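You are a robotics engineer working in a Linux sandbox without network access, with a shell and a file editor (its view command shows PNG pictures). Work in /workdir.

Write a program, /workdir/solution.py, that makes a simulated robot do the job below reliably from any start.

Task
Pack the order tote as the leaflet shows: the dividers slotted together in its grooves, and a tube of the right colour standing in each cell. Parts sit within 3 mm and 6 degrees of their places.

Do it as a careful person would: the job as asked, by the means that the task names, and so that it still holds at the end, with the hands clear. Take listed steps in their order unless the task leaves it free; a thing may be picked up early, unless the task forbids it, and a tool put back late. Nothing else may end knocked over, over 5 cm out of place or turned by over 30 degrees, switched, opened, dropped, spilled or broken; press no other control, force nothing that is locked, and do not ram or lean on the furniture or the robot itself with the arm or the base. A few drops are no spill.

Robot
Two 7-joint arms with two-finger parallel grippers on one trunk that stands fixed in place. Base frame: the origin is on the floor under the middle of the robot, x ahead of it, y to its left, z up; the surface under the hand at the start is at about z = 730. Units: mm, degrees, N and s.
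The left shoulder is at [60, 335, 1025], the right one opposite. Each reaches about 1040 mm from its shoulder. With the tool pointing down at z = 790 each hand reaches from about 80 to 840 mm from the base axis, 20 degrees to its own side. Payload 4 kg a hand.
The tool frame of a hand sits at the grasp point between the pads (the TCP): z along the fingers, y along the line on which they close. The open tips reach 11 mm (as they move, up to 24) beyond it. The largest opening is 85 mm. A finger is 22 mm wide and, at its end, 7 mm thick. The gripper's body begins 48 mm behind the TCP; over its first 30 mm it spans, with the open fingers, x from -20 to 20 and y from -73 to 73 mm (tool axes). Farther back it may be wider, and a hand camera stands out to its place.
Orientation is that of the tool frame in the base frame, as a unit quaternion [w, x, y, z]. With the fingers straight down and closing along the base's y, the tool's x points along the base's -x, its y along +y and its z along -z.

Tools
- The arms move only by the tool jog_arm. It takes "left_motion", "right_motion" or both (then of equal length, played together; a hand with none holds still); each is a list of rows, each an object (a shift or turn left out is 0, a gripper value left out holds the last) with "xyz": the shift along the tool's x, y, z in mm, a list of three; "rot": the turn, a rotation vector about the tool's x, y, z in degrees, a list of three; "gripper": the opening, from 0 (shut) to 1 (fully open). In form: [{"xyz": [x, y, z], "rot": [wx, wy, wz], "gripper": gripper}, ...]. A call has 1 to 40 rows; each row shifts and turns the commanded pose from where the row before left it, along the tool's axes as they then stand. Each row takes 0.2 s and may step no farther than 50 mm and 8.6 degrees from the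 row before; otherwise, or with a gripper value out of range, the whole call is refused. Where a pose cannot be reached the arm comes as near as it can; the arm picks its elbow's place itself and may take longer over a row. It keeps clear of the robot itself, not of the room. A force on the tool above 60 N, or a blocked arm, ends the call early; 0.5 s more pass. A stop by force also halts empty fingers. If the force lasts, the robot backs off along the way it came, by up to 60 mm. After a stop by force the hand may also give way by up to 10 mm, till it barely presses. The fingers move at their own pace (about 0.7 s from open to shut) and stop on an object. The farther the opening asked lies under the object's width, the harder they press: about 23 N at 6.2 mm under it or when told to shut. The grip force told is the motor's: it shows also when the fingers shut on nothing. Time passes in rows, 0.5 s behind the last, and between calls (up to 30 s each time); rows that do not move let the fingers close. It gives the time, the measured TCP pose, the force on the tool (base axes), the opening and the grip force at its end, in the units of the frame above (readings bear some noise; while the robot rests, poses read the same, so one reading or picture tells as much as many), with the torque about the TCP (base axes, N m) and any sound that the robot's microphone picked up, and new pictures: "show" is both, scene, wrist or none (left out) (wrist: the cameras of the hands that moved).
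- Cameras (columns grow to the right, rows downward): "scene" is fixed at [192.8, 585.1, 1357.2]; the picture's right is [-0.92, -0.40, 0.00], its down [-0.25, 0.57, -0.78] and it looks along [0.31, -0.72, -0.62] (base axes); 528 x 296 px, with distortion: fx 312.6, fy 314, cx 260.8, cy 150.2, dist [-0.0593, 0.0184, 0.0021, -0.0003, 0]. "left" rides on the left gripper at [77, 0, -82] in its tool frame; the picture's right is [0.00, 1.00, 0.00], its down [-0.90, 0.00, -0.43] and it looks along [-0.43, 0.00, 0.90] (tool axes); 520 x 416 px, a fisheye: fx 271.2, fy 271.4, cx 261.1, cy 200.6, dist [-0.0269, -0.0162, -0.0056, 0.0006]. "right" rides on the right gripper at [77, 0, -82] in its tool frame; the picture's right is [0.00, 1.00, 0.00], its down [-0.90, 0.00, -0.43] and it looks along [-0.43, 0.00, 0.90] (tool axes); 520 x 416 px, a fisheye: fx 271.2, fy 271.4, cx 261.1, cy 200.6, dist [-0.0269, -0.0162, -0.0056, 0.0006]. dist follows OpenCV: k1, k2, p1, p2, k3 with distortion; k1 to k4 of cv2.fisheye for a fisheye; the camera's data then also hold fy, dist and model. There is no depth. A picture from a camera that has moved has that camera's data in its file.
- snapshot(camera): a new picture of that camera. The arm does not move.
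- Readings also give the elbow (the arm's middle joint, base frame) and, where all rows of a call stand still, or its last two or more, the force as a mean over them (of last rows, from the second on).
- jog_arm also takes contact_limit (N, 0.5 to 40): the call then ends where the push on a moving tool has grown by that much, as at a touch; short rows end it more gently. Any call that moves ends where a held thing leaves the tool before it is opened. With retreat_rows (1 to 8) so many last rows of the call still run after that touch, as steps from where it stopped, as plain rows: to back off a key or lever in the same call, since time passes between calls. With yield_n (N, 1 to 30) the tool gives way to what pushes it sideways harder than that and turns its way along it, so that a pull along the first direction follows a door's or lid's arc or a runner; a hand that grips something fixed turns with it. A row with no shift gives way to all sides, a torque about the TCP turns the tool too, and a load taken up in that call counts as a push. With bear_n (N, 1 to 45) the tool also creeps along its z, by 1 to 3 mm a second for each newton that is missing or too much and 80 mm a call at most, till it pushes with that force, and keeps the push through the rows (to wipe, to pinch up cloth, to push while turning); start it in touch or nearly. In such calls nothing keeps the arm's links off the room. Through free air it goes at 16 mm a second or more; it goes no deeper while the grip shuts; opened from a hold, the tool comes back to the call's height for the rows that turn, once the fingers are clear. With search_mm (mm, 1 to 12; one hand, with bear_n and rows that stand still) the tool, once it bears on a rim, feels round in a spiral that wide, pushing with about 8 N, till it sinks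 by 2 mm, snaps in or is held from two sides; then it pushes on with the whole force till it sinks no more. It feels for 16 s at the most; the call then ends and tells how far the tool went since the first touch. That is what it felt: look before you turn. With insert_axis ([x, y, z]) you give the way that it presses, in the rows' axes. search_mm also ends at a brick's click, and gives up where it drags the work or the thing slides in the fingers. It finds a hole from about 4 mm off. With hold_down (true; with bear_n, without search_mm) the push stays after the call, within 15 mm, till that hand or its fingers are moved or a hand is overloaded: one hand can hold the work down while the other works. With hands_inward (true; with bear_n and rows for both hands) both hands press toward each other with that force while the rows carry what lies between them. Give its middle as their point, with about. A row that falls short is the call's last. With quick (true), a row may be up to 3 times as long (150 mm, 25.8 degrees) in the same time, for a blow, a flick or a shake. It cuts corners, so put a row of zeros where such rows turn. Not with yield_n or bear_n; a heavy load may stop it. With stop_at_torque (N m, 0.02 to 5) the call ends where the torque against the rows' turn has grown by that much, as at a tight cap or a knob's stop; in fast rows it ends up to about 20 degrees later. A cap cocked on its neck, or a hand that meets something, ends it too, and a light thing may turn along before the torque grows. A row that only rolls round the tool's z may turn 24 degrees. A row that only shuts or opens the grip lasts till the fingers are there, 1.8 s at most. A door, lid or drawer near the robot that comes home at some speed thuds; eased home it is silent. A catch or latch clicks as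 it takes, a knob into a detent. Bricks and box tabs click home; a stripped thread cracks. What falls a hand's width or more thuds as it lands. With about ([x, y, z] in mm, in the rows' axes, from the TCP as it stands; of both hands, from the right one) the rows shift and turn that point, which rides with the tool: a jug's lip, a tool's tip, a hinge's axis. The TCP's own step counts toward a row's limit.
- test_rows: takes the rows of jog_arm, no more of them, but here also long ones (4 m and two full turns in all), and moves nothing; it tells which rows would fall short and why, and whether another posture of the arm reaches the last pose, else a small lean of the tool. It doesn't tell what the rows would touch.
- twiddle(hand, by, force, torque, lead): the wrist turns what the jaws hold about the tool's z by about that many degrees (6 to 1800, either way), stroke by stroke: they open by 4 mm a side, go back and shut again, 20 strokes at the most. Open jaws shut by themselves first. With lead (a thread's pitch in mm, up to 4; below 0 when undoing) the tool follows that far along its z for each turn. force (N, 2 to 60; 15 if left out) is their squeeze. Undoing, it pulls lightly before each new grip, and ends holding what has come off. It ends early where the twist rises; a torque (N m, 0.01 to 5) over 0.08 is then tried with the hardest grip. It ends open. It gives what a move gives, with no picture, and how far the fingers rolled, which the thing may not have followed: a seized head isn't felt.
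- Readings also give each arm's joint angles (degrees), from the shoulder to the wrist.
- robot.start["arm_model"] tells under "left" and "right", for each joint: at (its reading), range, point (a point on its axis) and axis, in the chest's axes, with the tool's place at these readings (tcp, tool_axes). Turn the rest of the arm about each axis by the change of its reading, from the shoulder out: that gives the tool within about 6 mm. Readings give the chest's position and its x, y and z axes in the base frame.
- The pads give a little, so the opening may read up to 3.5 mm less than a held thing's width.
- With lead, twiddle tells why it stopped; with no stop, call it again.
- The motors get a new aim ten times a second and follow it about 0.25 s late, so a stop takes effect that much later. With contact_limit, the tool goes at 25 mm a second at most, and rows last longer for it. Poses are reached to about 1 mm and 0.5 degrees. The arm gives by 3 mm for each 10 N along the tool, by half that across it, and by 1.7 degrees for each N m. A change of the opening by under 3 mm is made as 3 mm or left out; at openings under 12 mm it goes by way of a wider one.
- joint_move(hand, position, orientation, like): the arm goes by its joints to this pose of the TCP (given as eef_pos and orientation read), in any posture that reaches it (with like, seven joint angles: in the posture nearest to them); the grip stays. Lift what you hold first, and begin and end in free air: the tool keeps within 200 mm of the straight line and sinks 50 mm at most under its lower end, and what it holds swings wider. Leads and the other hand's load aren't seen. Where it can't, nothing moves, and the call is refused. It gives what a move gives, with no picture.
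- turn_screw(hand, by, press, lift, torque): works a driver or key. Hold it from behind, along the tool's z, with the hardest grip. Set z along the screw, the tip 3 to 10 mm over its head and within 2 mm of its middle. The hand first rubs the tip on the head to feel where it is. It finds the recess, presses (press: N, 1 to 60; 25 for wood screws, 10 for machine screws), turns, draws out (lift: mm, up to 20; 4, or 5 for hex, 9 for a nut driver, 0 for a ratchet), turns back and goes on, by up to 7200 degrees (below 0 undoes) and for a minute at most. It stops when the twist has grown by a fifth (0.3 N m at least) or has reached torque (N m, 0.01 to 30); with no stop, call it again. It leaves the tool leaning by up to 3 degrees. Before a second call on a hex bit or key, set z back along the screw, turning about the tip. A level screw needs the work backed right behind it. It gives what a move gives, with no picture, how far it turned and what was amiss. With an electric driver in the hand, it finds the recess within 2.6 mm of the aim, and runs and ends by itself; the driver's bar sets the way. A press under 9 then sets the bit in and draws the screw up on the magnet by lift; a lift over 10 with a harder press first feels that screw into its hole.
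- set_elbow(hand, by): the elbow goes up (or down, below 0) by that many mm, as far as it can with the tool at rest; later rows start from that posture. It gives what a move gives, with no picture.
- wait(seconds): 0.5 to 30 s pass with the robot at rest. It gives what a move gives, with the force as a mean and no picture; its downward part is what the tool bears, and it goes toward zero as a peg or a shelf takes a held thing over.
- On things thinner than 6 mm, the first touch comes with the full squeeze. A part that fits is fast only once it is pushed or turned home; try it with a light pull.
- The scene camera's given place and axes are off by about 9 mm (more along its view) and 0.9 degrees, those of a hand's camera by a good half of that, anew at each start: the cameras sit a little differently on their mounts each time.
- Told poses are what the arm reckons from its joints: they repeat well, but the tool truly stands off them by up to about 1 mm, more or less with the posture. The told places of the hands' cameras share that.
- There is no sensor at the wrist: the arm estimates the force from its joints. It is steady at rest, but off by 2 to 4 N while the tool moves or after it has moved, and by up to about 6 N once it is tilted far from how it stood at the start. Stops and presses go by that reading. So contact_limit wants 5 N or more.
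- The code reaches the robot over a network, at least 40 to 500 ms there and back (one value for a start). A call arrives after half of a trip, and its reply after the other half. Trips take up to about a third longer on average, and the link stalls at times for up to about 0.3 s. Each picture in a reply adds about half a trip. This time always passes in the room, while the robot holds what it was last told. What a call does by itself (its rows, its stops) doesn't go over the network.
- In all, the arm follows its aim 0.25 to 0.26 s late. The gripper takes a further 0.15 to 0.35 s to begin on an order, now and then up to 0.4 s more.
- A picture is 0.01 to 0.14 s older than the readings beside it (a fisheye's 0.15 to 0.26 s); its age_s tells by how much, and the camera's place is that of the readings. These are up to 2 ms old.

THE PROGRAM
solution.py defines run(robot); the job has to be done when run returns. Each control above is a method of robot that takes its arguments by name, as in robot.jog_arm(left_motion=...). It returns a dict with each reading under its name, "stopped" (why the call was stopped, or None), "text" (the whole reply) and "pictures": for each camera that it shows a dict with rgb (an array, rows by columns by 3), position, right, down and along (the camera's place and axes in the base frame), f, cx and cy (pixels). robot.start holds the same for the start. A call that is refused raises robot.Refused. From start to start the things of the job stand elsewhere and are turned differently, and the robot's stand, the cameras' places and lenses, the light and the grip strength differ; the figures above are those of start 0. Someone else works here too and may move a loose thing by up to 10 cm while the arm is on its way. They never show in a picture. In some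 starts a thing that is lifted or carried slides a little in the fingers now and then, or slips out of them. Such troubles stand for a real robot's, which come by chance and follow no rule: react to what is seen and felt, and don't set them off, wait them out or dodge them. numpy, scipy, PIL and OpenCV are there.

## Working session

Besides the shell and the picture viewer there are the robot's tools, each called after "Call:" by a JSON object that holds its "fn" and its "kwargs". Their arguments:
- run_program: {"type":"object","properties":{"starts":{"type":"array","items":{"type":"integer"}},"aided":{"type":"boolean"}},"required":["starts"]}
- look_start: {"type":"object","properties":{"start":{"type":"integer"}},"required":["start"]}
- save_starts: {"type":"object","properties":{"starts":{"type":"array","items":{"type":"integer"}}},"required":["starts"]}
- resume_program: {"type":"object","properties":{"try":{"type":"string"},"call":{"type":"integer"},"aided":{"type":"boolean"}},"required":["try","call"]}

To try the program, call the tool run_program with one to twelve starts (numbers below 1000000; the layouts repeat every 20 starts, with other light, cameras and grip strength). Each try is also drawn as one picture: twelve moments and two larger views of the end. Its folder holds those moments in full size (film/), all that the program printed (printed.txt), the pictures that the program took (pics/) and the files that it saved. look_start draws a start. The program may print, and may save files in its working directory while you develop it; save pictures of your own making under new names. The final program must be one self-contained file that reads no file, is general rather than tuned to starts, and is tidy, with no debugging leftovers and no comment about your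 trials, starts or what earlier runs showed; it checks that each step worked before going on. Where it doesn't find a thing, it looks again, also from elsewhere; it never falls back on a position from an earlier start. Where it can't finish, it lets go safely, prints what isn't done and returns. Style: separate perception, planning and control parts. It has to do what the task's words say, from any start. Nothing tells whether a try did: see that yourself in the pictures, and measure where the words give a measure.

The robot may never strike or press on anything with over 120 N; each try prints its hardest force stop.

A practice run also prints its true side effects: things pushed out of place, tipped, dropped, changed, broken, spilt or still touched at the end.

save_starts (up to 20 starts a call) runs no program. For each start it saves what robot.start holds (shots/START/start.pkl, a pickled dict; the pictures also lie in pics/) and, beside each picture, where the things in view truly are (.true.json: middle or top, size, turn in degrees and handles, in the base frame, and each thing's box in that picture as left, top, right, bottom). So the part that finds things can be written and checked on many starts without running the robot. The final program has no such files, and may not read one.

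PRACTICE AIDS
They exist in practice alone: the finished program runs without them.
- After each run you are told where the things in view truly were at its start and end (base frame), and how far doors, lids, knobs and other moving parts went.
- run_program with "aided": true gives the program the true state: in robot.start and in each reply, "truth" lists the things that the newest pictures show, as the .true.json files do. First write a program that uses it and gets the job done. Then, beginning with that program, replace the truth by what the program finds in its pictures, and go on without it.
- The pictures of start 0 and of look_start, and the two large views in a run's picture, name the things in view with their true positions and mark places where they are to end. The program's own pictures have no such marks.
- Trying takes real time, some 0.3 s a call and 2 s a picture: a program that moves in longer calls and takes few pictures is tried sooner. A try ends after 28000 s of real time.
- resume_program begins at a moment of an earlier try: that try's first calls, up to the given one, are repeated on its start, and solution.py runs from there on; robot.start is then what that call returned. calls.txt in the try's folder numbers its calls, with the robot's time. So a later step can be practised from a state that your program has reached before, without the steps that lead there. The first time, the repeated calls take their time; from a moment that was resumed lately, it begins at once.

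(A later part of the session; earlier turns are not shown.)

```bash
cd /workdir && ls && wc -l src/* && cat dev/build.sh && cat dev/cfg.py
```

```text
__pycache__
dev
pics
runs
shots
solution.py
src
start0
viz
    17 src/00_head.py
    12 src/01_setback.py
    20 src/05_parts.py
    95 src/10_geometry.py
   239 src/12_model.py
   222 src/20_views.py
   108 src/21_tote.py
   162 src/22_tubes.py
   164 src/23_dividers.py
    78 src/24_leaflet.py
    81 src/25_observe.py
    72 src/30_reach.py
   359 src/32_plans.py
   119 src/40_arm.py
   372 src/41_packer.py
  2120 total
#!/bin/bash
# usage: build.sh [harness files...]  (none -> final program)
cd /workdir
if [ $# -eq 0 ]; then cat src/*.py > solution.py; else cat src/*.py dev/harness.py "$@" > solution.py; fi
python3 -m py_compile solution.py && wc -l solution.py
DROP.update(tube=0.0, divider=1.0, only_dividers=True)
```

```bash
cd /workdir && cat src/41_packer.py
```

```text
# ----------------------------------------------------------------------------------------------
# Control: the job
# ----------------------------------------------------------------------------------------------


class Workplace:
    """Both arms in the scene: safe moves, and looking about."""

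    TOTE_LOOKOUTS = [(470, 0), (470, -200), (470, 200), (600, -100), (600, 100), (350, -100), (350, 100)]
    STATIONS = [(-20, -240), (-20, 240), (110, 240), (-130, 240), (0, 0), (110, -240), (-130, -240),
                (0, 420), (140, 0), (-150, 0), (0, -390)]      # about the tote

    def __init__(self, robot):
        self.scene = Scene()
        self.arms = {sign: Arm(robot, sign, self.scene) for sign in (1, -1)}
        self.arms[1].other, self.arms[-1].other = self.arms[-1], self.arms[1]
        self.last_used = self.arms[-1]
        self.bearings = itertools.cycle((45, 70, 20))   # from where things are inspected; another after a setback
        self.bearing = next(self.bearings)

    def obstacles(self, arm):
        return self.scene.solids() + hand_solids(arm.other.pose, arm.other.opening)

    def go(self, arm, pose, opening=None, look=False):
        """Moves a hand to a pose over whatever is in the way."""
        points = hand_points(round(max(arm.opening, opening or 0)))
        lowest = (self.scene.tote.p[2] if self.scene.tote else TABLE_Z + RIM_OVER_TABLE) + 55
        if arm.load:
            points = np.vstack([points, Solid.of(arm.load).skin(8.0)])
            lowest -= 18 if arm.load.is_tube else 44
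        return arm.move(*plan_route(arm.sign, arm.aim, pose, points, self.obstacles(arm), lowest), opening=opening, look=look)

    def park(self, arm):
        pose = park_pose(arm.sign, self.scene.tote)
        if max(arm.pose.gap_to(pose)) > 10:
            self.go(arm, pose)

    def use(self, sign):
        """The arm, with the other one out of its way."""
        self.park(self.arms[-sign])
        self.last_used = self.arms[sign]
        return self.last_used

    def arm_over(self, point):
        def awkwardness(sign):
            return (strain(sign, tool_pose([point[0], point[1], 930], 90 * sign)) - sign * point[1] / 2000
                    + 0.1 * (self.arms[sign] is not self.last_used))
        return self.use(min((1, -1), key=awkwardness))

    def look(self, arm, point, azimuths, slant=25, distance=250, yaws=range(0, 360, 30)):
        """Views of a point from those of the directions that the arm can reach."""
        views = []
        for azimuth in azimuths:
            pose = plan_view(arm.sign, arm.aim, self.obstacles(arm), point, azimuth, slant, distance, yaws)
            if pose:
                views.append(self.go(arm, pose, opening=None if arm.load else FULL_OPENING, look=True))
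        return views

    def find_the_tote(self):
        for x, y in self.TOTE_LOOKOUTS:
            arm = self.use(1 if y > 0 else -1)
            view = self.go(arm, tool_pose([x, y, 1030], 90 * arm.sign), opening=FULL_OPENING, look=True)
            middle = np.array([x, y, TABLE_Z + RIM_OVER_TABLE])
            tote = find_tote(view, middle, 200, np.arange(-88, 90, 4), SLIDE_AND_RISE)
            if tote:
                self.scene.tote = tote.at_height(middle[2])
                return
        raise Setback("the tote is nowhere to be seen")

    def calibrate(self, sign):
        arm, views = self.use(sign), []
        for higher in (0, 50):
            views += [self.go(arm, pose, opening=FULL_OPENING, look=True)
                      for pose in plan_calibration(sign, self.scene.tote.p, higher)]
            tote = calibrate(arm.camera, views, self.scene.tote)
            if tote:
                self.scene.tote = tote
                return
            self.find_the_tote()
            self.use(sign)
        raise Setback("the %s camera's views of the tote disagree" % arm.side)

    def read_the_leaflet(self):
        for sign, sideways in ((-1, (-140, -10, 110, -260)), (1, (140, 270, 10))):
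            arm, views = self.use(sign), []
            for y in sideways:
                point = self.scene.tote.p + [210, y, 0]
                views += self.look(arm, point, [180], 45, 350, sign * np.array([0, 15, 30, 45]))
                self.scene.leaflet = read_leaflet(views, self.scene.tote.p[2] - RIM_OVER_TABLE) if len(views) > 1 else None
                if self.scene.leaflet:
                    self.scene.slots = packing_list(self.scene.leaflet.rows)
                    return
        raise Setback("the leaflet's plan cannot be read")

    def track_tote(self, arm, views):
        """Measures the tote again. If it has been moved, so may have everything else: True in that case."""
        scene, before = self.scene, self.scene.tote
        tote = refit_tote(views, before, scene.parts() + ([arm.carried()] if arm.load else []))
        for azimuth in (45, 225, 135, 315):
            for view in [] if tote else self.look(arm, before.p, [azimuth], 12, 290):
                tote = find_tote(view, before.p, 140, heading(before.R[:, 0]) + np.arange(-32, 33, 4))
        if tote is None:
            raise Setback("the tote is not where it was")
        distance, angle = tote.gap_to(before)
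        scene.tote = tote
        if distance > 8 or angle > 2:
            scene.loose = []
        return distance > 8 or angle > 2

    def inspect(self, point):
        point = np.array([point[0], point[1], self.scene.tote.p[2] - 25])
        arm = self.arm_over(point)
        views = self.look(arm, point, range(self.bearing, 360, 90))
        if over_tote(self.scene.tote, point, 40):
            self.track_tote(arm, views)
        observe(self.scene, views, point)

    def search(self, near=None):
        """Looks about till every part is accounted for, beginning near a point if one is given."""
        points = [self.scene.tote.to_world([x, y, 0]) for x, y in self.STATIONS]
        if near is not None:
            points.sort(key=lambda point: np.linalg.norm((point - near)[:2]))
        for point in points:
            if self.scene.unaccounted():
                self.inspect(point)


class Packer(Workplace):
    """Carries out plans, checks each step, and starts over from a fresh look where one has failed."""

    STEPS_PER_SLOT = 20
    CELL_TOLERANCE = 1.9
    NUDGES = [(0, 0), (0, 0), (2.5, 0), (-2.5, 0), (0, 2), (0, -2), (5, 0), (-5, 0)]   # along the tool's x and y

    def __init__(self, robot):
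        super().__init__(robot)
        self.taken_from = None      # the tool's pose at the last pick
        self.given_up = []

    def close_views(self, arm, part, grasp, stereo):
        """Views from just above a grasp: straight on, or from either side of it."""
        tool = part.pose @ grasp.grip
        hover = tool.moved(HOVER * way_out(tool))
        return [self.go(arm, hover.moved(aside * tool.R[:, 1]), opening=FULL_OPENING if stereo else grasp.opening, look=True)
                for aside in ((-40, 40) if stereo else (0,))]

    def take(self, arm, part, grasp):
        """Feels its way onto a part and grips it."""
        tool = part.pose @ grasp.grip
        out = way_out(tool)
        arm.move(tool.moved(HOVER * out), opening=grasp.opening)
        arm.move(tool.moved((32 if grasp.from_top else 45) * out))
        if arm.feel(tool.moved(0 if grasp.from_top else -5 * out), force=6):
            if (arm.aim.p - tool.p) @ out > 9:
                arm.move(tool.moved(HOVER * out))
                raise Setback("the fingers met something on their way to a %s" % name_of(part))
            arm.move(arm.aim.moved((finger_reach(grasp.width) - finger_reach(grasp.opening)) * out))
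        arm.grip(grasp.shut_to)
        if abs(arm.opening - grasp.width) > 4.5 or arm.opening < grasp.shut_to + 1.5:
            arm.set_fingers(grasp.opening)
            arm.move(tool.moved(HOVER * out))
            raise Setback("the fingers missed a %s" % name_of(part))
        meant, self.taken_from = grasp.grip.inverse(), arm.aim
        arm.load = part.at(meant.moved([(arm.pose.to_local(part.pose.p) - meant.p)[0], 0, 0]))   # the pads centre it along y

    def pick(self, arm, plan):
        views = self.close_views(arm, plan.part, plan.grasp, plan.grasp.from_top and not plan.part.is_tube)
        part = refit_part(views, plan.part, self.scene.tote)
        if part is None and not (plan.part.is_tube or plan.part.upright):
            part = plan.part    # a fallen divider may hardly stand out from its neighbours in a single view
        self.scene.loose.remove(plan.part)
        if part is None or np.linalg.norm(part.middle - plan.part.middle) > 5:
            raise Setback("a %s is not where it was" % name_of(plan.part))
        self.take(arm, part, plan.grasp)
        if not part.upright and arm.feel(arm.aim.moved(55 * UP), force=12):
            self.let_go(arm, self.taken_from, plan.grasp.opening)
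            raise Setback("a %s is caught" % name_of(part))

    def let_go(self, arm, tool, opening):
        """Lowers the load to where the tool has this pose, opens and draws back."""
        arm.feel(tool, force=7)
        arm.set_fingers(opening)
        arm.move(arm.aim.moved(HOVER * way_out(arm.aim)))

    def lay_down(self, arm, tool, opening):
        self.go(arm, tool.moved(55 * UP))
        self.let_go(arm, tool, opening)

    def hand_over(self, holder, plan):
        taker, grasp = holder.other, plan.handover.grasp
        self.go(holder, plan.handover.place @ plan.grasp.grip)
        self.last_used, part = taker, holder.carried()
        views = self.close_views(taker, part, grasp, True)
        self.take(taker, shown_in_hand(views, part, self.scene.tote), grasp)
        holder.set_fingers(plan.grasp.width + 20)
        holder.move(holder.aim @ Pose(-HOVER * UP))
        return self.use(taker.sign)

    def lower(self, arm, tool, foot):
        """Lowers the load till it stands, and steers its foot to a point by the readings. False if it sticks higher up."""
        if not arm.feel(tool.moved(12 * UP), force=7):
            tool = tool.moved((foot - arm.carried().foot) * [1, 1, 0])
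            arm.feel(tool.moved(8 * UP), tool.moved(-6 * UP), force=7)
        return arm.aim.p[2] - tool.p[2] < 13

    def seat(self, arm, slot, seat, bias):
        """Brings the load into a slot, or onto a spare place, and lets go of it there."""
        above = (slot.height + 14) * UP
        for _ in range(3):
            view = self.go(arm, (self.scene.tote @ seat).moved(above), look=True)
            if slot not in self.scene.slots or not self.track_tote(arm, [view]):
                break
        tool, place = self.scene.tote @ seat, self.scene.in_base(slot)
        for x, y in self.NUDGES:
            shift = bias + tool.R @ [x, y, 0] * [1, 1, 0]
            self.go(arm, tool.moved(shift + above))
            if self.lower(arm, tool.moved(shift), place.foot + shift):
                arm.set_fingers(released_opening(slot))
                return
            arm.move(tool.moved(shift + above))
        raise Setback("a %s does not go into its place" % name_of(slot))

    def look_back(self, arm, slot):
        """Draws back from a part that was just set down, and gives it as it is seen to stand."""
        hover = arm.aim.moved(HOVER * UP)
        if slot.is_tube:
            views = [arm.move(hover, look=True)]
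        else:
            arm.move(hover)
            views = [arm.move(hover.moved(aside * hover.R[:, 1]), opening=FULL_OPENING, look=True) for aside in (-40, 40)]
        if slot in self.scene.slots:
            hiding = self.scene.parts() + [self.scene.in_base(slot)]
            self.scene.tote = refit_tote(views, self.scene.tote, hiding) or self.scene.tote
        seen = shown_at(views, self.scene.in_base(slot), self.scene.tote)
        if seen is None:
            raise Setback("a %s does not stand where it was put" % name_of(slot))
        return seen

    def put(self, arm, slot, seat):
        """Seats the load and checks it. A tube that stands off the middle of its cell is set in once more."""
        self.seat(arm, slot, seat, np.zeros(3))
        seen = self.look_back(arm, slot)
        if slot not in self.scene.slots:
            self.scene.loose.append(seen.at(self.scene.in_base(slot).pose if not slot.is_tube else seen.pose))
            return
        for _ in range(2):
            error = seen.pose.p - self.scene.in_base(slot).pose.p
            if slot.is_tube and np.linalg.norm(error) > self.CELL_TOLERANCE:
                self.take(arm, seen, Grasp(slot.pose.inverse() @ seat, 2 * CAP_RADIUS, released_opening(slot), True))
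                self.seat(arm, slot, seat, -0.6 * error)
                seen = self.look_back(arm, slot)
        self.scene.filled.append(slot)
        self.scene.failed = []

    def carry_out(self, plan):
        self.scene.failed.append(plan.part.pose @ plan.grasp.grip)
        arm = self.use(plan.sign)
        self.pick(arm, plan)
        if plan.handover:
            arm = self.hand_over(arm, plan)
        if plan.place.upright:
            self.put(arm, plan.place, plan.seat)
        else:
            self.lay_down(arm, self.scene.tote @ plan.seat, plan.grasp.opening)
            self.inspect(arm.pose.p)

    def put_away(self, arm):
        """Sets the load down: upright on a spare place if it is held by its top, else where it was picked up."""
        grip = arm.load.pose.inverse()
        if np.linalg.norm(grip.p[1:]) < 15:
            for place in spare_places(self.scene, arm.load.at(self.taken_from @ arm.load.pose), [])[:8]:
                seat = plan_setdown(self.scene, arm.sign, place, grip, obstacles(self.scene, arm.sign, None))[1]
                if seat:
                    self.put(arm, place, seat)
                    return
        self.lay_down(arm, self.taken_from, min(arm.opening + 10, FULL_OPENING))

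    def free_hands(self):
        for arm in (self.last_used, self.last_used.other):
            if arm.load:
                self.put_away(self.use(arm.sign))

    def give_up(self, slot, reason):
        """Leaves a cell empty and goes on with the others. Without a divider there is no going on."""
        if not slot.is_tube:
            raise Impasse("a %s %s" % (name_of(slot), reason))
        print("A %s %s." % (name_of(slot), reason))
        self.scene.slots.remove(slot)
        self.given_up.append(slot)

    def advance(self, slot):
        """Does the next thing toward filling a slot."""
        if not self.scene.loose_of(slot.kind):
            self.bearing = next(self.bearings)
            self.search(self.last_used.pose.p)
            if not self.scene.loose_of(slot.kind) and slot not in self.scene.filled:
                self.give_up(slot, "is nowhere to be found")
            return
        plan = plan_packing(self.scene, slot) or plan_clearing(self.scene, slot)
        if plan is None:
            raise Setback("no %s can be taken" % name_of(slot), self.scene.loose_of(slot.kind)[0].middle)
        self.carry_out(plan)

    def check_tubes(self):
        """Looks into the packed tote, and counts only the tubes that it shows in their cells."""
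        self.scene.filled = [slot for slot in self.scene.filled if not slot.is_tube]
        self.inspect(self.scene.tote.p)

    def undone(self):
        return [slot for slot in self.scene.slots if slot not in self.scene.filled]

    def prepare(self):
        for arm in self.arms.values():
            arm.swing_to(park_pose(arm.sign, None))
        self.find_the_tote()
        self.calibrate(1)
        self.calibrate(-1)
        self.read_the_leaflet()
        self.search()
        stood = [self.scene.in_tote(part) for part in self.scene.loose if part.upright]
        self.scene.homes = [part for part in stood if abs(part.pose.p[2] - part.height + RIM_OVER_BOARD) < 2]

    def recover(self, point):
        """Takes a fresh look after a setback near a point."""
        self.free_hands()
        self.bearing = next(self.bearings)
        self.inspect(self.scene.tote.p)
        if not over_tote(self.scene.tote, point):
            self.inspect(point)
        self.search(point)

    def pack(self):
        steps, trouble = Counter(), None
        while self.undone():
            slot = self.undone()[0]
            steps[slot] += 1
            try:
                if steps[slot] > self.STEPS_PER_SLOT:
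                    self.give_up(slot, "could not be brought into its place")
                elif trouble is None:
                    self.advance(slot)
                else:
                    self.recover(trouble)
                    trouble = None
                if not self.undone():
                    self.check_tubes()
            except Setback as setback:
                print("Setback: %s." % setback)
                if trouble is None:
                    trouble = self.last_used.pose.p if setback.place is None else setback.place

    def stand_down(self):
        for step in (self.free_hands, lambda: self.park(self.last_used), lambda: self.park(self.last_used.other)):
            try:
                step()
            except Setback as setback:
                print("While standing down: %s." % setback)


def run(robot):
    packer = Packer(robot)
    try:
        packer.prepare()
        packer.pack()
    except (Setback, Impasse) as reason:
        print("Stopped: %s." % reason)
    packer.stand_down()
    missing = ", ".join(name_of(slot) for slot in packer.given_up + packer.undone())
    if missing or not packer.scene.filled:
        print("Not finished. Still to be packed: %s." % (missing or "everything"))
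    else:
        print("The tote is packed.")
```

```bash
cd /workdir && cat src/30_reach.py src/32_plans.py
```

```text
# ----------------------------------------------------------------------------------------------
# Planning: what an arm can reach. sign is 1 for the left arm and -1 for the right one.
# ----------------------------------------------------------------------------------------------

SHOULDER = np.array([60.0, 335.0, 1025.0])
UPPER_ARM, FOREARM, WRIST_TO_TCP = 420.0, 315.0, 310.0
ROW_ANGLE = 8.0


def posture(sign, pose):
    """With the elbow up: the wrist's distance and inward swing from the shoulder, and its twist, bend and roll."""
    x, y, z = pose.p - WRIST_TO_TCP * pose.R[:, 2] - SHOULDER * [1, sign, 1]
    out, reach = math.hypot(x, y), math.hypot(x, y, z)
    droop = math.acos(max(-1.0, min(1.0, (FOREARM ** 2 + reach ** 2 - UPPER_ARM ** 2) / (2 * FOREARM * reach))))
    rise, level_share = math.sin(math.atan2(z, out) - droop), math.cos(math.atan2(z, out) - droop)
    x, y = x / out, y / out
    forearm = np.array([[rise * x, rise * y, -level_share], [-y, x, 0.0], [level_share * x, level_share * y, rise]])
    R = forearm @ pose.R
    twist, bend, roll = math.atan2(R[1, 2], R[0, 2]), math.acos(R[2, 2]), math.atan2(-R[2, 1], R[2, 0])
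    return (reach, *map(math.degrees, (-sign * math.atan2(y, x), twist, bend, roll)))


def strain(sign, pose):
    """Zero for an easy pose, more near a limit of the arm, and infinite beyond it."""
    reach, swing, twist, bend, roll = posture(sign, pose)
    loads = [(340 - reach) / 96, (reach - 660) / 62, (swing - 54) / 22, (35 - bend) / 25, (bend - 90) / 22,
             (abs(twist) - 40) / 85, (abs(roll) - 115) / 43]
    return sum(load ** 2 for load in loads if load > 0) / 2 if max(loads) < 1 else np.inf


def roll_travel(sign, start, end):
    """How far the wrist has to roll, in full turns."""
    return abs(posture(sign, end)[-1] - posture(sign, start)[-1]) / 360


def elbow_stray(sign, pose, elbow):
    """How far the elbow stands out of the upright plane through shoulder and wrist."""
    shoulder = SHOULDER * [1, sign, 1]
    return abs((elbow - shoulder) @ unit(np.cross(UP, pose.p - WRIST_TO_TCP * pose.R[:, 2] - shoulder)))


def glide(sign, start, end, step):
    """Poses along a straight line after start, with the hand turning the way that keeps it off its stop."""
    (yaw, lean), (end_yaw, end_lean) = yaw_and_lean(start.R), yaw_and_lean(end.R)
    shortest, ways = wrap(end_yaw - yaw), []
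    for sweep in (shortest, shortest - np.copysign(360, shortest)):
        angle = abs(sweep) + np.linalg.norm(end_lean - lean)
        count = int(np.ceil(max(np.linalg.norm(end.p - start.p) / step, angle / ROW_ANGLE, 0.5)))
        ways.append([tool_pose(start.p + s * (end.p - start.p), yaw + s * sweep, lean + s * (end_lean - lean))
                     for s in np.arange(1, count + 1) / count])
        if angle < 12 or np.abs(np.diff([posture(sign, pose)[-1] for pose in [start] + ways[-1]])).max() < 180:
            return ways[-1]
    return ways[0]


def easy_ways(sign, start, end):
    """Ways from start to end, straight or by an upright pose; those that spare the wrist first."""
    def effort(way):
        worst = max(strain(sign, pose) for leg in zip(way, way[1:]) for pose in glide(sign, *leg, 25.0))
        return min(worst, 5.0) + 0.15 * len(way)

    roll, ways = (posture(sign, start)[-1] + posture(sign, end)[-1]) / 2, [[start, end]]
    for share in (0.5, 0.0, 1.0):
        uprights = [tool_pose(start.p + share * (end.p - start.p), yaw) for yaw in range(0, 360, 15)]
        ways.append([start, min(uprights, key=lambda pose: abs(posture(sign, pose)[-1] - roll)), end])
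    return sorted(ways, key=effort)


def park_pose(sign, tote):
    return tool_pose([400.0, 420.0 * sign + (tote.p[1] if tote else 0.0), 1030.0], 90.0 * sign)


# ----------------------------------------------------------------------------------------------
# Planning: views, routes, grasps and handovers
# ----------------------------------------------------------------------------------------------

HOVER = 85.0        # how far a hand stands back from a grasp or a seat before it goes in


def cheapest(options, finish):
    """Of (cost, option) pairs, the one with the least cost + finish(option), as such a pair."""
    best = (np.inf, None)
    for cost, option in sorted(options, key=lambda pair: pair[0]):
        if cost >= best[0]:
            break
        cost += finish(option)
        best = (cost, option) if cost < best[0] else best
    return best


def crowding(gap, least, plenty):
    return np.inf if gap < least else 0.8 * ramp(gap, plenty, least)


def plan_view(sign, now, solids, point, azimuth, slant, distance, yaws):
    """An easy pose whose camera looks at a point from about this direction, or None."""
    options = []
    for yaw, share, farther in itertools.product(yaws, (0.0, 0.5, 1.0), (0, 50)):
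        eye = point + (distance + farther) * turn(slant * level(azimuth + 90)) @ UP
        R = tool_pose(eye, yaw, share * slant * level(azimuth + 90)).R
        pose, (x, y, z) = Pose(eye - R @ CAMERA.p, R), (point - eye) @ R
        off_middle = ((np.degrees(np.arctan2(-x, z)) - 10) / 30) ** 2 + (np.degrees(np.arctan2(y, z)) / 60) ** 2
        options.append((3 * strain(sign, pose) + 3 * roll_travel(sign, now, pose) + off_middle + farther / 150, pose))
    return cheapest(options, lambda pose: crowding(clearance(pose.to_world(hand_points(85)), solids), 15, 30))[1]


def plan_calibration(sign, point, higher):
    """Poses that show a point with the hand variously turned and leant, and off to either side of the picture."""
    poses = []
    for yaw, lean, aside in ((90, 0, -110), (90, 0, 110), (45, -20 * level(90), 0), (180, 20 * level(0), 0),
                             (180, -20 * level(0), 0), (270, 0, 0), (135, 18 * level(90), 0)):
        for share, distance in itertools.product((1.0, 0.6, 0.2), (225 + higher, 190 + higher)):
            R = tool_pose(point, sign * yaw, share * lean * np.ones(3)).R
            pose = Pose(point - R @ (CAMERA.p + [-0.14 * distance, share * aside, distance]), R)
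            if strain(sign, pose) < 0.35:
                poses.append(pose)
                break
    return poses


def plan_route(sign, start, end, points, solids, lowest):
    """Up, across and down, so that these points of hand and load cross above lowest and clear of the solids."""
    ceiling, margin = 1200.0, 9.0
    solids = [solid for solid in solids if solid.gaps(start.at_height(ceiling).to_world(points)).min() > margin]
    heights = np.arange(min(start.p[2], end.p[2]), ceiling, 12.0)
    for way, height in itertools.product(easy_ways(sign, start, end), heights):
        raised = [pose.at_height(max(height, pose.p[2])) for pose in way]
        swept = [pose.to_world(points) for leg in zip(raised, raised[1:]) for pose in glide(sign, *leg, 25.0)]
        if all(each[:, 2].min() >= lowest for each in swept) and all(clearance(each, solids) > margin for each in swept):
            return [pose for last, pose in zip([start] + raised, raised + [end]) if max(pose.gap_to(last)) > 0.01]
    raise Setback("there is no free way to %s" % end.p.round())


def obstacles(scene, sign, part):
    """What an arm that fetches a part has to keep clear of, with the other hand parked."""
    parked = Solid(park_pose(-sign, scene.tote) @ Pose([20, 0, -180]), np.array([115.0, 100.0, 230.0]))
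    return scene.solids(but=part) + [parked]


@dataclass
class Grasp:
    grip: Pose          # the tool in the part's frame
    width: float
    opening: float      # on the way in
    from_top: bool      # whether the part can be put into its slot with this grip
    shut_to: float = 0.0


def way_out(tool):
    """The steepest direction in which the fingers can slide off what they hold."""
    return unit(UP - tool.R[:, 1] * tool.R[2, 1])


def hand_on_way(tool, opening):
    points = tool.to_world(hand_points(round(opening)))
    return np.vstack([points + back * way_out(tool) for back in (0, 20, 45, 75, 110)])


def spins(part):
    """The turns about its own z that leave a part as it is."""
    return [Pose([0, 0, 0], turn(angle * UP)) for angle in range(0, 360, 15 if part.is_tube else 180)]


def top_grips(part):
    """Grips on a part's top, the cheapest first: in the middle or off it, straight or leaning, deep or shallow."""
    offsets = {"short": (21, 42, 52), "long": (21, 60, 73)}.get(part.kind, ())
    return sorted([(abs(x) / 25 + abs(lean) / 10 + (8 - depth) / 5,
                    Pose([x, 0, -depth], DOWN @ turn([0, lean, 0])) @ Pose(-12 * UP))
                   for x in (0, *offsets, *np.negative(offsets)) for lean, depth in ((0, 8), (-12, 8), (12, 8), (0, 0))],
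                  key=lambda pair: pair[0])


def top_grasps(part, grip):
    width, gaps = (2 * CAP_RADIUS, (9.0, 4.5)) if part.is_tube else (DIVIDER_THICKNESS, (11.0, 5.5))
    return [(0.7 * k, Grasp(spin @ grip, width, width + 2 * gap, True))
            for spin in spins(part) for k, gap in enumerate(gaps)]


def grasp_around(point, entry, closing, lean, depth, width, gap):
    """The grasp whose tips go in along entry to this depth past a point, all in the part's frame."""
    R = np.column_stack([np.cross(closing, entry), closing, entry]) @ turn([0, lean, 0])
    return Grasp(Pose(point, R) @ Pose((depth - finger_reach(width)) * UP), width, width + 2 * gap, False)


def body_grasps(tube):
    down = heading(tube.pose.R.T @ -UP)
    return [(abs(depth - 44) / 30 + abs(roll) / 25 + abs(lean) / 30 + 0.5 * shallow + 0.6 * narrow,
             grasp_around(-depth * UP, level(down + roll), level(down + roll + side), lean,
                          14 - 4 * shallow, 2 * TUBE_RADIUS, 7.5 - 3 * narrow))
            for depth, roll, side, lean, shallow, narrow
            in itertools.product((44, 54, 36), (0, -25, 25), (-90, 90), (0, -20, 20), (0, 1), (0, 1))]


def edge_grasps(divider):
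    """A floor may leave room only for the very tips. Those hold best if they squeeze gently."""
    down, grasps = np.array([0, np.copysign(1, -divider.pose.R[2, 1]), 0]), []
    offsets = (56, 65, 74, 38, 0) if divider.kind == "long" else (46, 54, 25, 0)
    places = {(0.2 * k, side * x) for k, x in enumerate(offsets) for side in (-1, 1)}
    plumb = np.degrees(np.arctan2(-divider.pose.R[2, 2] * down[1], abs(divider.pose.R[2, 1])))
    for (aside, x), roll, flip, lean, depth, narrow in itertools.product(
            sorted(places), {0, -12, 12, np.clip(plumb, -28, 28)}, (-1, 1), (0, -20, 20), (8, 4, 1.5), (0, 1)):
        rolled, (cos, sin, _) = turn([roll, 0, 0]), np.abs(level(roll))
        grasp = grasp_around([x, 0, -DIVIDER_HEIGHT / 2], rolled @ down, flip * rolled @ UP, lean,
                             depth + DIVIDER_HEIGHT / 2 * sin, DIVIDER_HEIGHT * cos + DIVIDER_THICKNESS * sin,
                             5.5 - 2 * narrow)
        grasp.shut_to = grasp.width - 3.5 if depth < 3 else 0.0
        grasps.append((aside + abs(roll) / 20 + abs(lean) / 30 + 5 / depth + 0.6 * narrow, grasp))
    return grasps


def side_grasps(part):
    """Grasps that leave the top free for the other hand: across a tube's body, or on both long edges of a divider."""
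    return body_grasps(part) if part.is_tube else edge_grasps(part)


def end_grasps(part):
    """Grasps on both ends of a tube, which reach it even where it lies close along something."""
    down, gap = heading(part.pose.R.T @ -UP), (FULL_OPENING - TUBE_LENGTH) / 2
    return [(1.5 + abs(roll) / 40, grasp_around(-TUBE_LENGTH / 2 * UP, level(down + roll), flip * UP, 0, 6, TUBE_LENGTH, gap))
            for roll in (0, -15, 15, -30, 30, -45, 45) for flip in (-1, 1) if part.is_tube]


def released_opening(part):
    return 40.0 if part.is_tube else 17.0


def pick_options(scene, sign, part, grasps):
    """Those of the (cost, grasp) pairs that the arm can reach above the floor. One that has failed costs more."""
    floors = floors_at(scene.tote, part.middle)
    floor = max(floors[floors < Solid.of(part).skin(20.0)[:, 2].min() + 4], default=floors[-1])
    options = []
    for cost, grasp in grasps:
        tool = part.pose @ grasp.grip
        cost += strain(sign, tool) + 0.5 * strain(sign, tool.moved(HOVER * way_out(tool)))
        if cost < np.inf and tool.R[2, 2] < -0.45:
            if tool.to_world(hand_points(round(grasp.width)))[:, 2].min() > floor - 1:
                failures = sum(np.less(tool.gap_to(other), (15, 40)).all() for other in scene.failed)
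                options.append((cost + 0.7 * failures, grasp))
    return options


def pick_crowding(part, grasp, solids):
    return crowding(clearance(hand_on_way(part.pose @ grasp.grip, grasp.opening), solids), 1.5, 8)


def plan_setdown(scene, sign, slot, grip, solids):
    """The cost and the tool's pose, in the tote's frame, for seating a part that is held by this top grip."""
    options = []
    for spin in spins(slot):
        seat = slot.pose @ spin @ grip
        tool = scene.tote @ seat
        options.append((strain(sign, tool) + 0.5 * strain(sign, tool.moved(slot.height * UP))
                        + roll_travel(sign, park_pose(sign, scene.tote), tool), seat))
    return cheapest(options, lambda seat: crowding(
        clearance(hand_on_way(scene.tote @ seat, released_opening(slot)), solids), 0.3, 3))


@dataclass
class Handover:
    place: Pose         # of the part, in the air with its top up
    grasp: Grasp        # of the hand that takes it
    seat: Pose          # of that hand


@dataclass
class Plan:
    """How a part gets to a place, which is a slot or a spare one. With a handover, the other arm seats it."""

    sign: int
    part: Part
    grasp: Grasp
    place: Part
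    seat: Pose          # of the tool at the place; both are in the tote's frame
    handover: Handover = None


def far_side(scene, sign, part):
    """The cost of reaching across the tote."""
    return 0.6 * (sign * (part.middle[1] - scene.tote.p[1]) < 0)


def plan_direct(scene, parts, place):
    """The best plan in which one hand takes one of the parts by its top and seats it, or None."""
    best = (np.inf, None)
    for (cost, grip), sign, part in itertools.product(top_grips(place), (1, -1), parts):
        options = pick_options(scene, sign, part, top_grasps(part, grip)) if cost < best[0] else []
        if not options or cost + min(pair[0] for pair in options) >= best[0]:
            continue
        solids = obstacles(scene, sign, part)
        seating, seat = plan_setdown(scene, sign, place, grip, solids)
        if seat:
            tool = scene.tote @ seat
            picking, grasp = cheapest([(more + roll_travel(sign, part.pose @ grasp.grip, tool), grasp)
                                       for more, grasp in options], lambda grasp: pick_crowding(part, grasp, solids))
            cost += seating + picking + np.linalg.norm(part.pose.p - tool.p) / 1000 + far_side(scene, sign, part)
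            best = (cost, Plan(sign, part, grasp, place, seat)) if cost < best[0] else best
    return best[1]


def plan_meeting(scene, sign, part, held, seatings):
    """The cost and the way for one hand to hold a part up, and for the other to take and seat it.

    seatings are the other hand's choices, as (cost, top grip, seat).
    """
    holder, takes, options = hand_solids(held.grip, held.opening), [], []
    for cost, grip, seat in seatings:
        for _, grasp in top_grasps(part, grip)[::2]:
            askew = abs(grasp.grip.R[:, 1] @ held.grip.R[:, 1])
            if len(takes) < 6 and not (part.is_tube and 0.14 < askew < 0.99):
                if clearance(grasp.grip.to_world(hand_points(round(grasp.opening))), holder) > 4:
                    takes.append((cost + askew, grasp, seat))
    def effort(sign, tool):
        return strain(sign, tool) + strain(sign, tool @ Pose(-HOVER * UP))

    standing = [other.middle[:2] for other in scene.loose if other.upright]
    away = unit(np.cross(UP, held.grip.R[:, 2]))     # the axis for tipping the part's top away from the holder
    for x, y, z in itertools.product((420, 500), scene.tote.p[1] + np.array([-120, 0, 120]), (915, 960, 1010)):
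        exposure = (0.3 * over_tote(scene.tote, [x, y, z], 20) + (z - 915) / 250
                    + 0.6 * any(math.dist((x, y), point) < 100 for point in standing))
        for yaw, tilt in itertools.product(range(0, 360, 20), (0, 30)):
            place = Pose([x, y, z], turn(yaw * UP) @ turn(tilt * away))
            cost = exposure + tilt / 40 + effort(sign, place @ held.grip)
            options += [(cost + more + effort(-sign, place @ grasp.grip), Handover(place, grasp, seat))
                        for more, grasp, seat in takes if cost < np.inf]

    def room(meeting):
        tools = (held.grip, held.grip @ Pose(-HOVER * UP), meeting.grasp.grip)
        points = np.vstack([(meeting.place @ tool).to_world(hand_points(60)) for tool in tools])
        return crowding(min(clearance(points, solids), points[:, 2].min() - scene.tote.p[2] - 25), 15, 30)

    solids = scene.solids(but=part)
    return cheapest(options, room)


def plan_with_handover(scene, part, slot):
    """The best plan in which one hand rights a fallen part and the other seats it, or None."""
    options, seatings = [], {}
    for sign in (1, -1):
        choices = [(cost + seating, grip, seat) for cost, grip in top_grips(slot)[:14]
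                   for seating, seat in [plan_setdown(scene, -sign, slot, grip, scene.solids(but=part))] if seat]
        seatings[sign], solids = sorted(choices, key=lambda choice: choice[0]), obstacles(scene, sign, part)
        options += [(cost + far_side(scene, sign, part) + pick_crowding(part, grasp, solids),
                     Plan(sign, part, grasp, slot, None))
                    for cost, grasp in pick_options(scene, sign, part, side_grasps(part)) if choices]

    def meeting(plan):
        cost, plan.handover = plan_meeting(scene, plan.sign, part, plan.grasp, seatings[plan.sign])
        plan.seat = plan.handover and plan.handover.seat
        return cost

    return cheapest(sorted(options, key=lambda pair: pair[0])[:24], meeting)[1]


def plan_packing(scene, slot):
    """A plan that fills a slot, or None. A part that has fallen onto the tote goes first."""
    parts = scene.loose_of(slot.kind)
    parts = [part for part in parts if over_tote(scene.tote, Solid.of(part).skin(20.0)).any()] or parts
    plan = plan_direct(scene, parts, slot)
    for part in parts:
        plan = plan or plan_with_handover(scene, part, slot)
    return plan


def spare_places(scene, part, shunned, lying=False):
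    """Free places on the board where a part can stay for a while, away from some points; the nearest first."""
    solids = scene.solids(but=part)
    if part.is_tube:
        corners = [[x * TOTE_OUTER[0], y * TOTE_OUTER[1]] for x in (-1, 1) for y in (-1, 1)]
        board = cv2.convexHull(np.float32(corners + [home.pose.p[:2] for home in scene.homes]))
        middles = plane_grid(Pose([0, 0, (TUBE_RADIUS if lying else TUBE_LENGTH / 2) - RIM_OVER_BOARD]), 450, 450, 18)
        places = [part.at(Pose(middle, turn([0, angle, 0])) @ Pose(TUBE_LENGTH / 2 * UP))
                  for middle in middles.reshape(-1, 3) if cv2.pointPolygonTest(board, middle[:2].tolist(), False) >= 0
                  for angle in ((-90, 90) if lying else (0,))]
        room, distance = (35, 0) if lying else (18, 90)
    else:
        places = [part.at(home.pose) for home in scene.homes if not (home.is_tube or lying)]
        solids, room, distance = [solid for solid in solids if solid.part], 8, 60
    free = []
    for place in places:
        there = scene.in_base(place)
        if (not over_tote(scene.tote, there.middle) and clearance(Solid.of(there).skin(12.0), solids) > room
                and all(np.linalg.norm(there.middle - point) > distance for point in shunned)):
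            free.append((np.linalg.norm(there.middle - part.middle), place))
    return [place for _, place in sorted(free, key=lambda pair: pair[0])]


def plan_shift(scene, part, place):
    """The best plan in which one hand moves a lying tube and lays it down again, or None."""
    options = []
    for sign in (1, -1):
        for cost, grasp in pick_options(scene, sign, part, side_grasps(part) + end_grasps(part)):
            spin = min(spins(place), key=lambda spin: (place.pose @ spin @ grasp.grip).R[2, 2])
            seat = place.pose @ spin @ grasp.grip
            options.append((cost + strain(sign, scene.tote @ seat), Plan(sign, part, grasp, place, seat)))

    def room(plan):
        solids, laid = obstacles(scene, plan.sign, part), scene.tote @ plan.seat @ plan.grasp.grip.inverse()
        return pick_crowding(part, plan.grasp, solids) + pick_crowding(part.at(laid), plan.grasp, solids)

    return cheapest(options, room)[1]


def plan_aside(scene, part, shunned):
    """A plan that moves a part to a spare place, upright if it can be; or None."""
    plans = itertools.chain(
        (plan_direct(scene, [part], place) for place in spare_places(scene, part, shunned)[:5]),
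        (plan_shift(scene, part, place) for place in spare_places(scene, part, shunned, lying=True)[:12]))
    return next(filter(None, plans), None)


def plan_clearing(scene, slot):
    """A plan that makes a part for this slot easier to get at, by moving it or what is in the way; or None."""
    choices = []
    for part, sign in itertools.product(scene.loose_of(slot.kind), (1, -1)):
        grasps = [(cost + more, grasp) for cost, grip in top_grips(part) for more, grasp in top_grasps(part, grip)]
        solids = obstacles(scene, sign, part)
        for cost, grasp in pick_options(scene, sign, part, grasps + side_grasps(part) + end_grasps(part)):
            points = hand_on_way(part.pose @ grasp.grip, grasp.opening)
            hit = [solid.part for solid in solids if clearance(points, [solid]) < 2]
            if all(other in scene.loose for other in hit):
                cost += sum(1 if other.is_tube and other.upright else 3 for other in hit)
                choices += [(cost, mover, part) for mover in hit or [part]]
    tried = []
    for _, mover, part in sorted(choices, key=lambda choice: choice[0]):
        plan = None if mover in tried else plan_aside(scene, mover, [part.middle, mover.middle])
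        if plan:
            return plan
        tried.append(mover)
    return None
```

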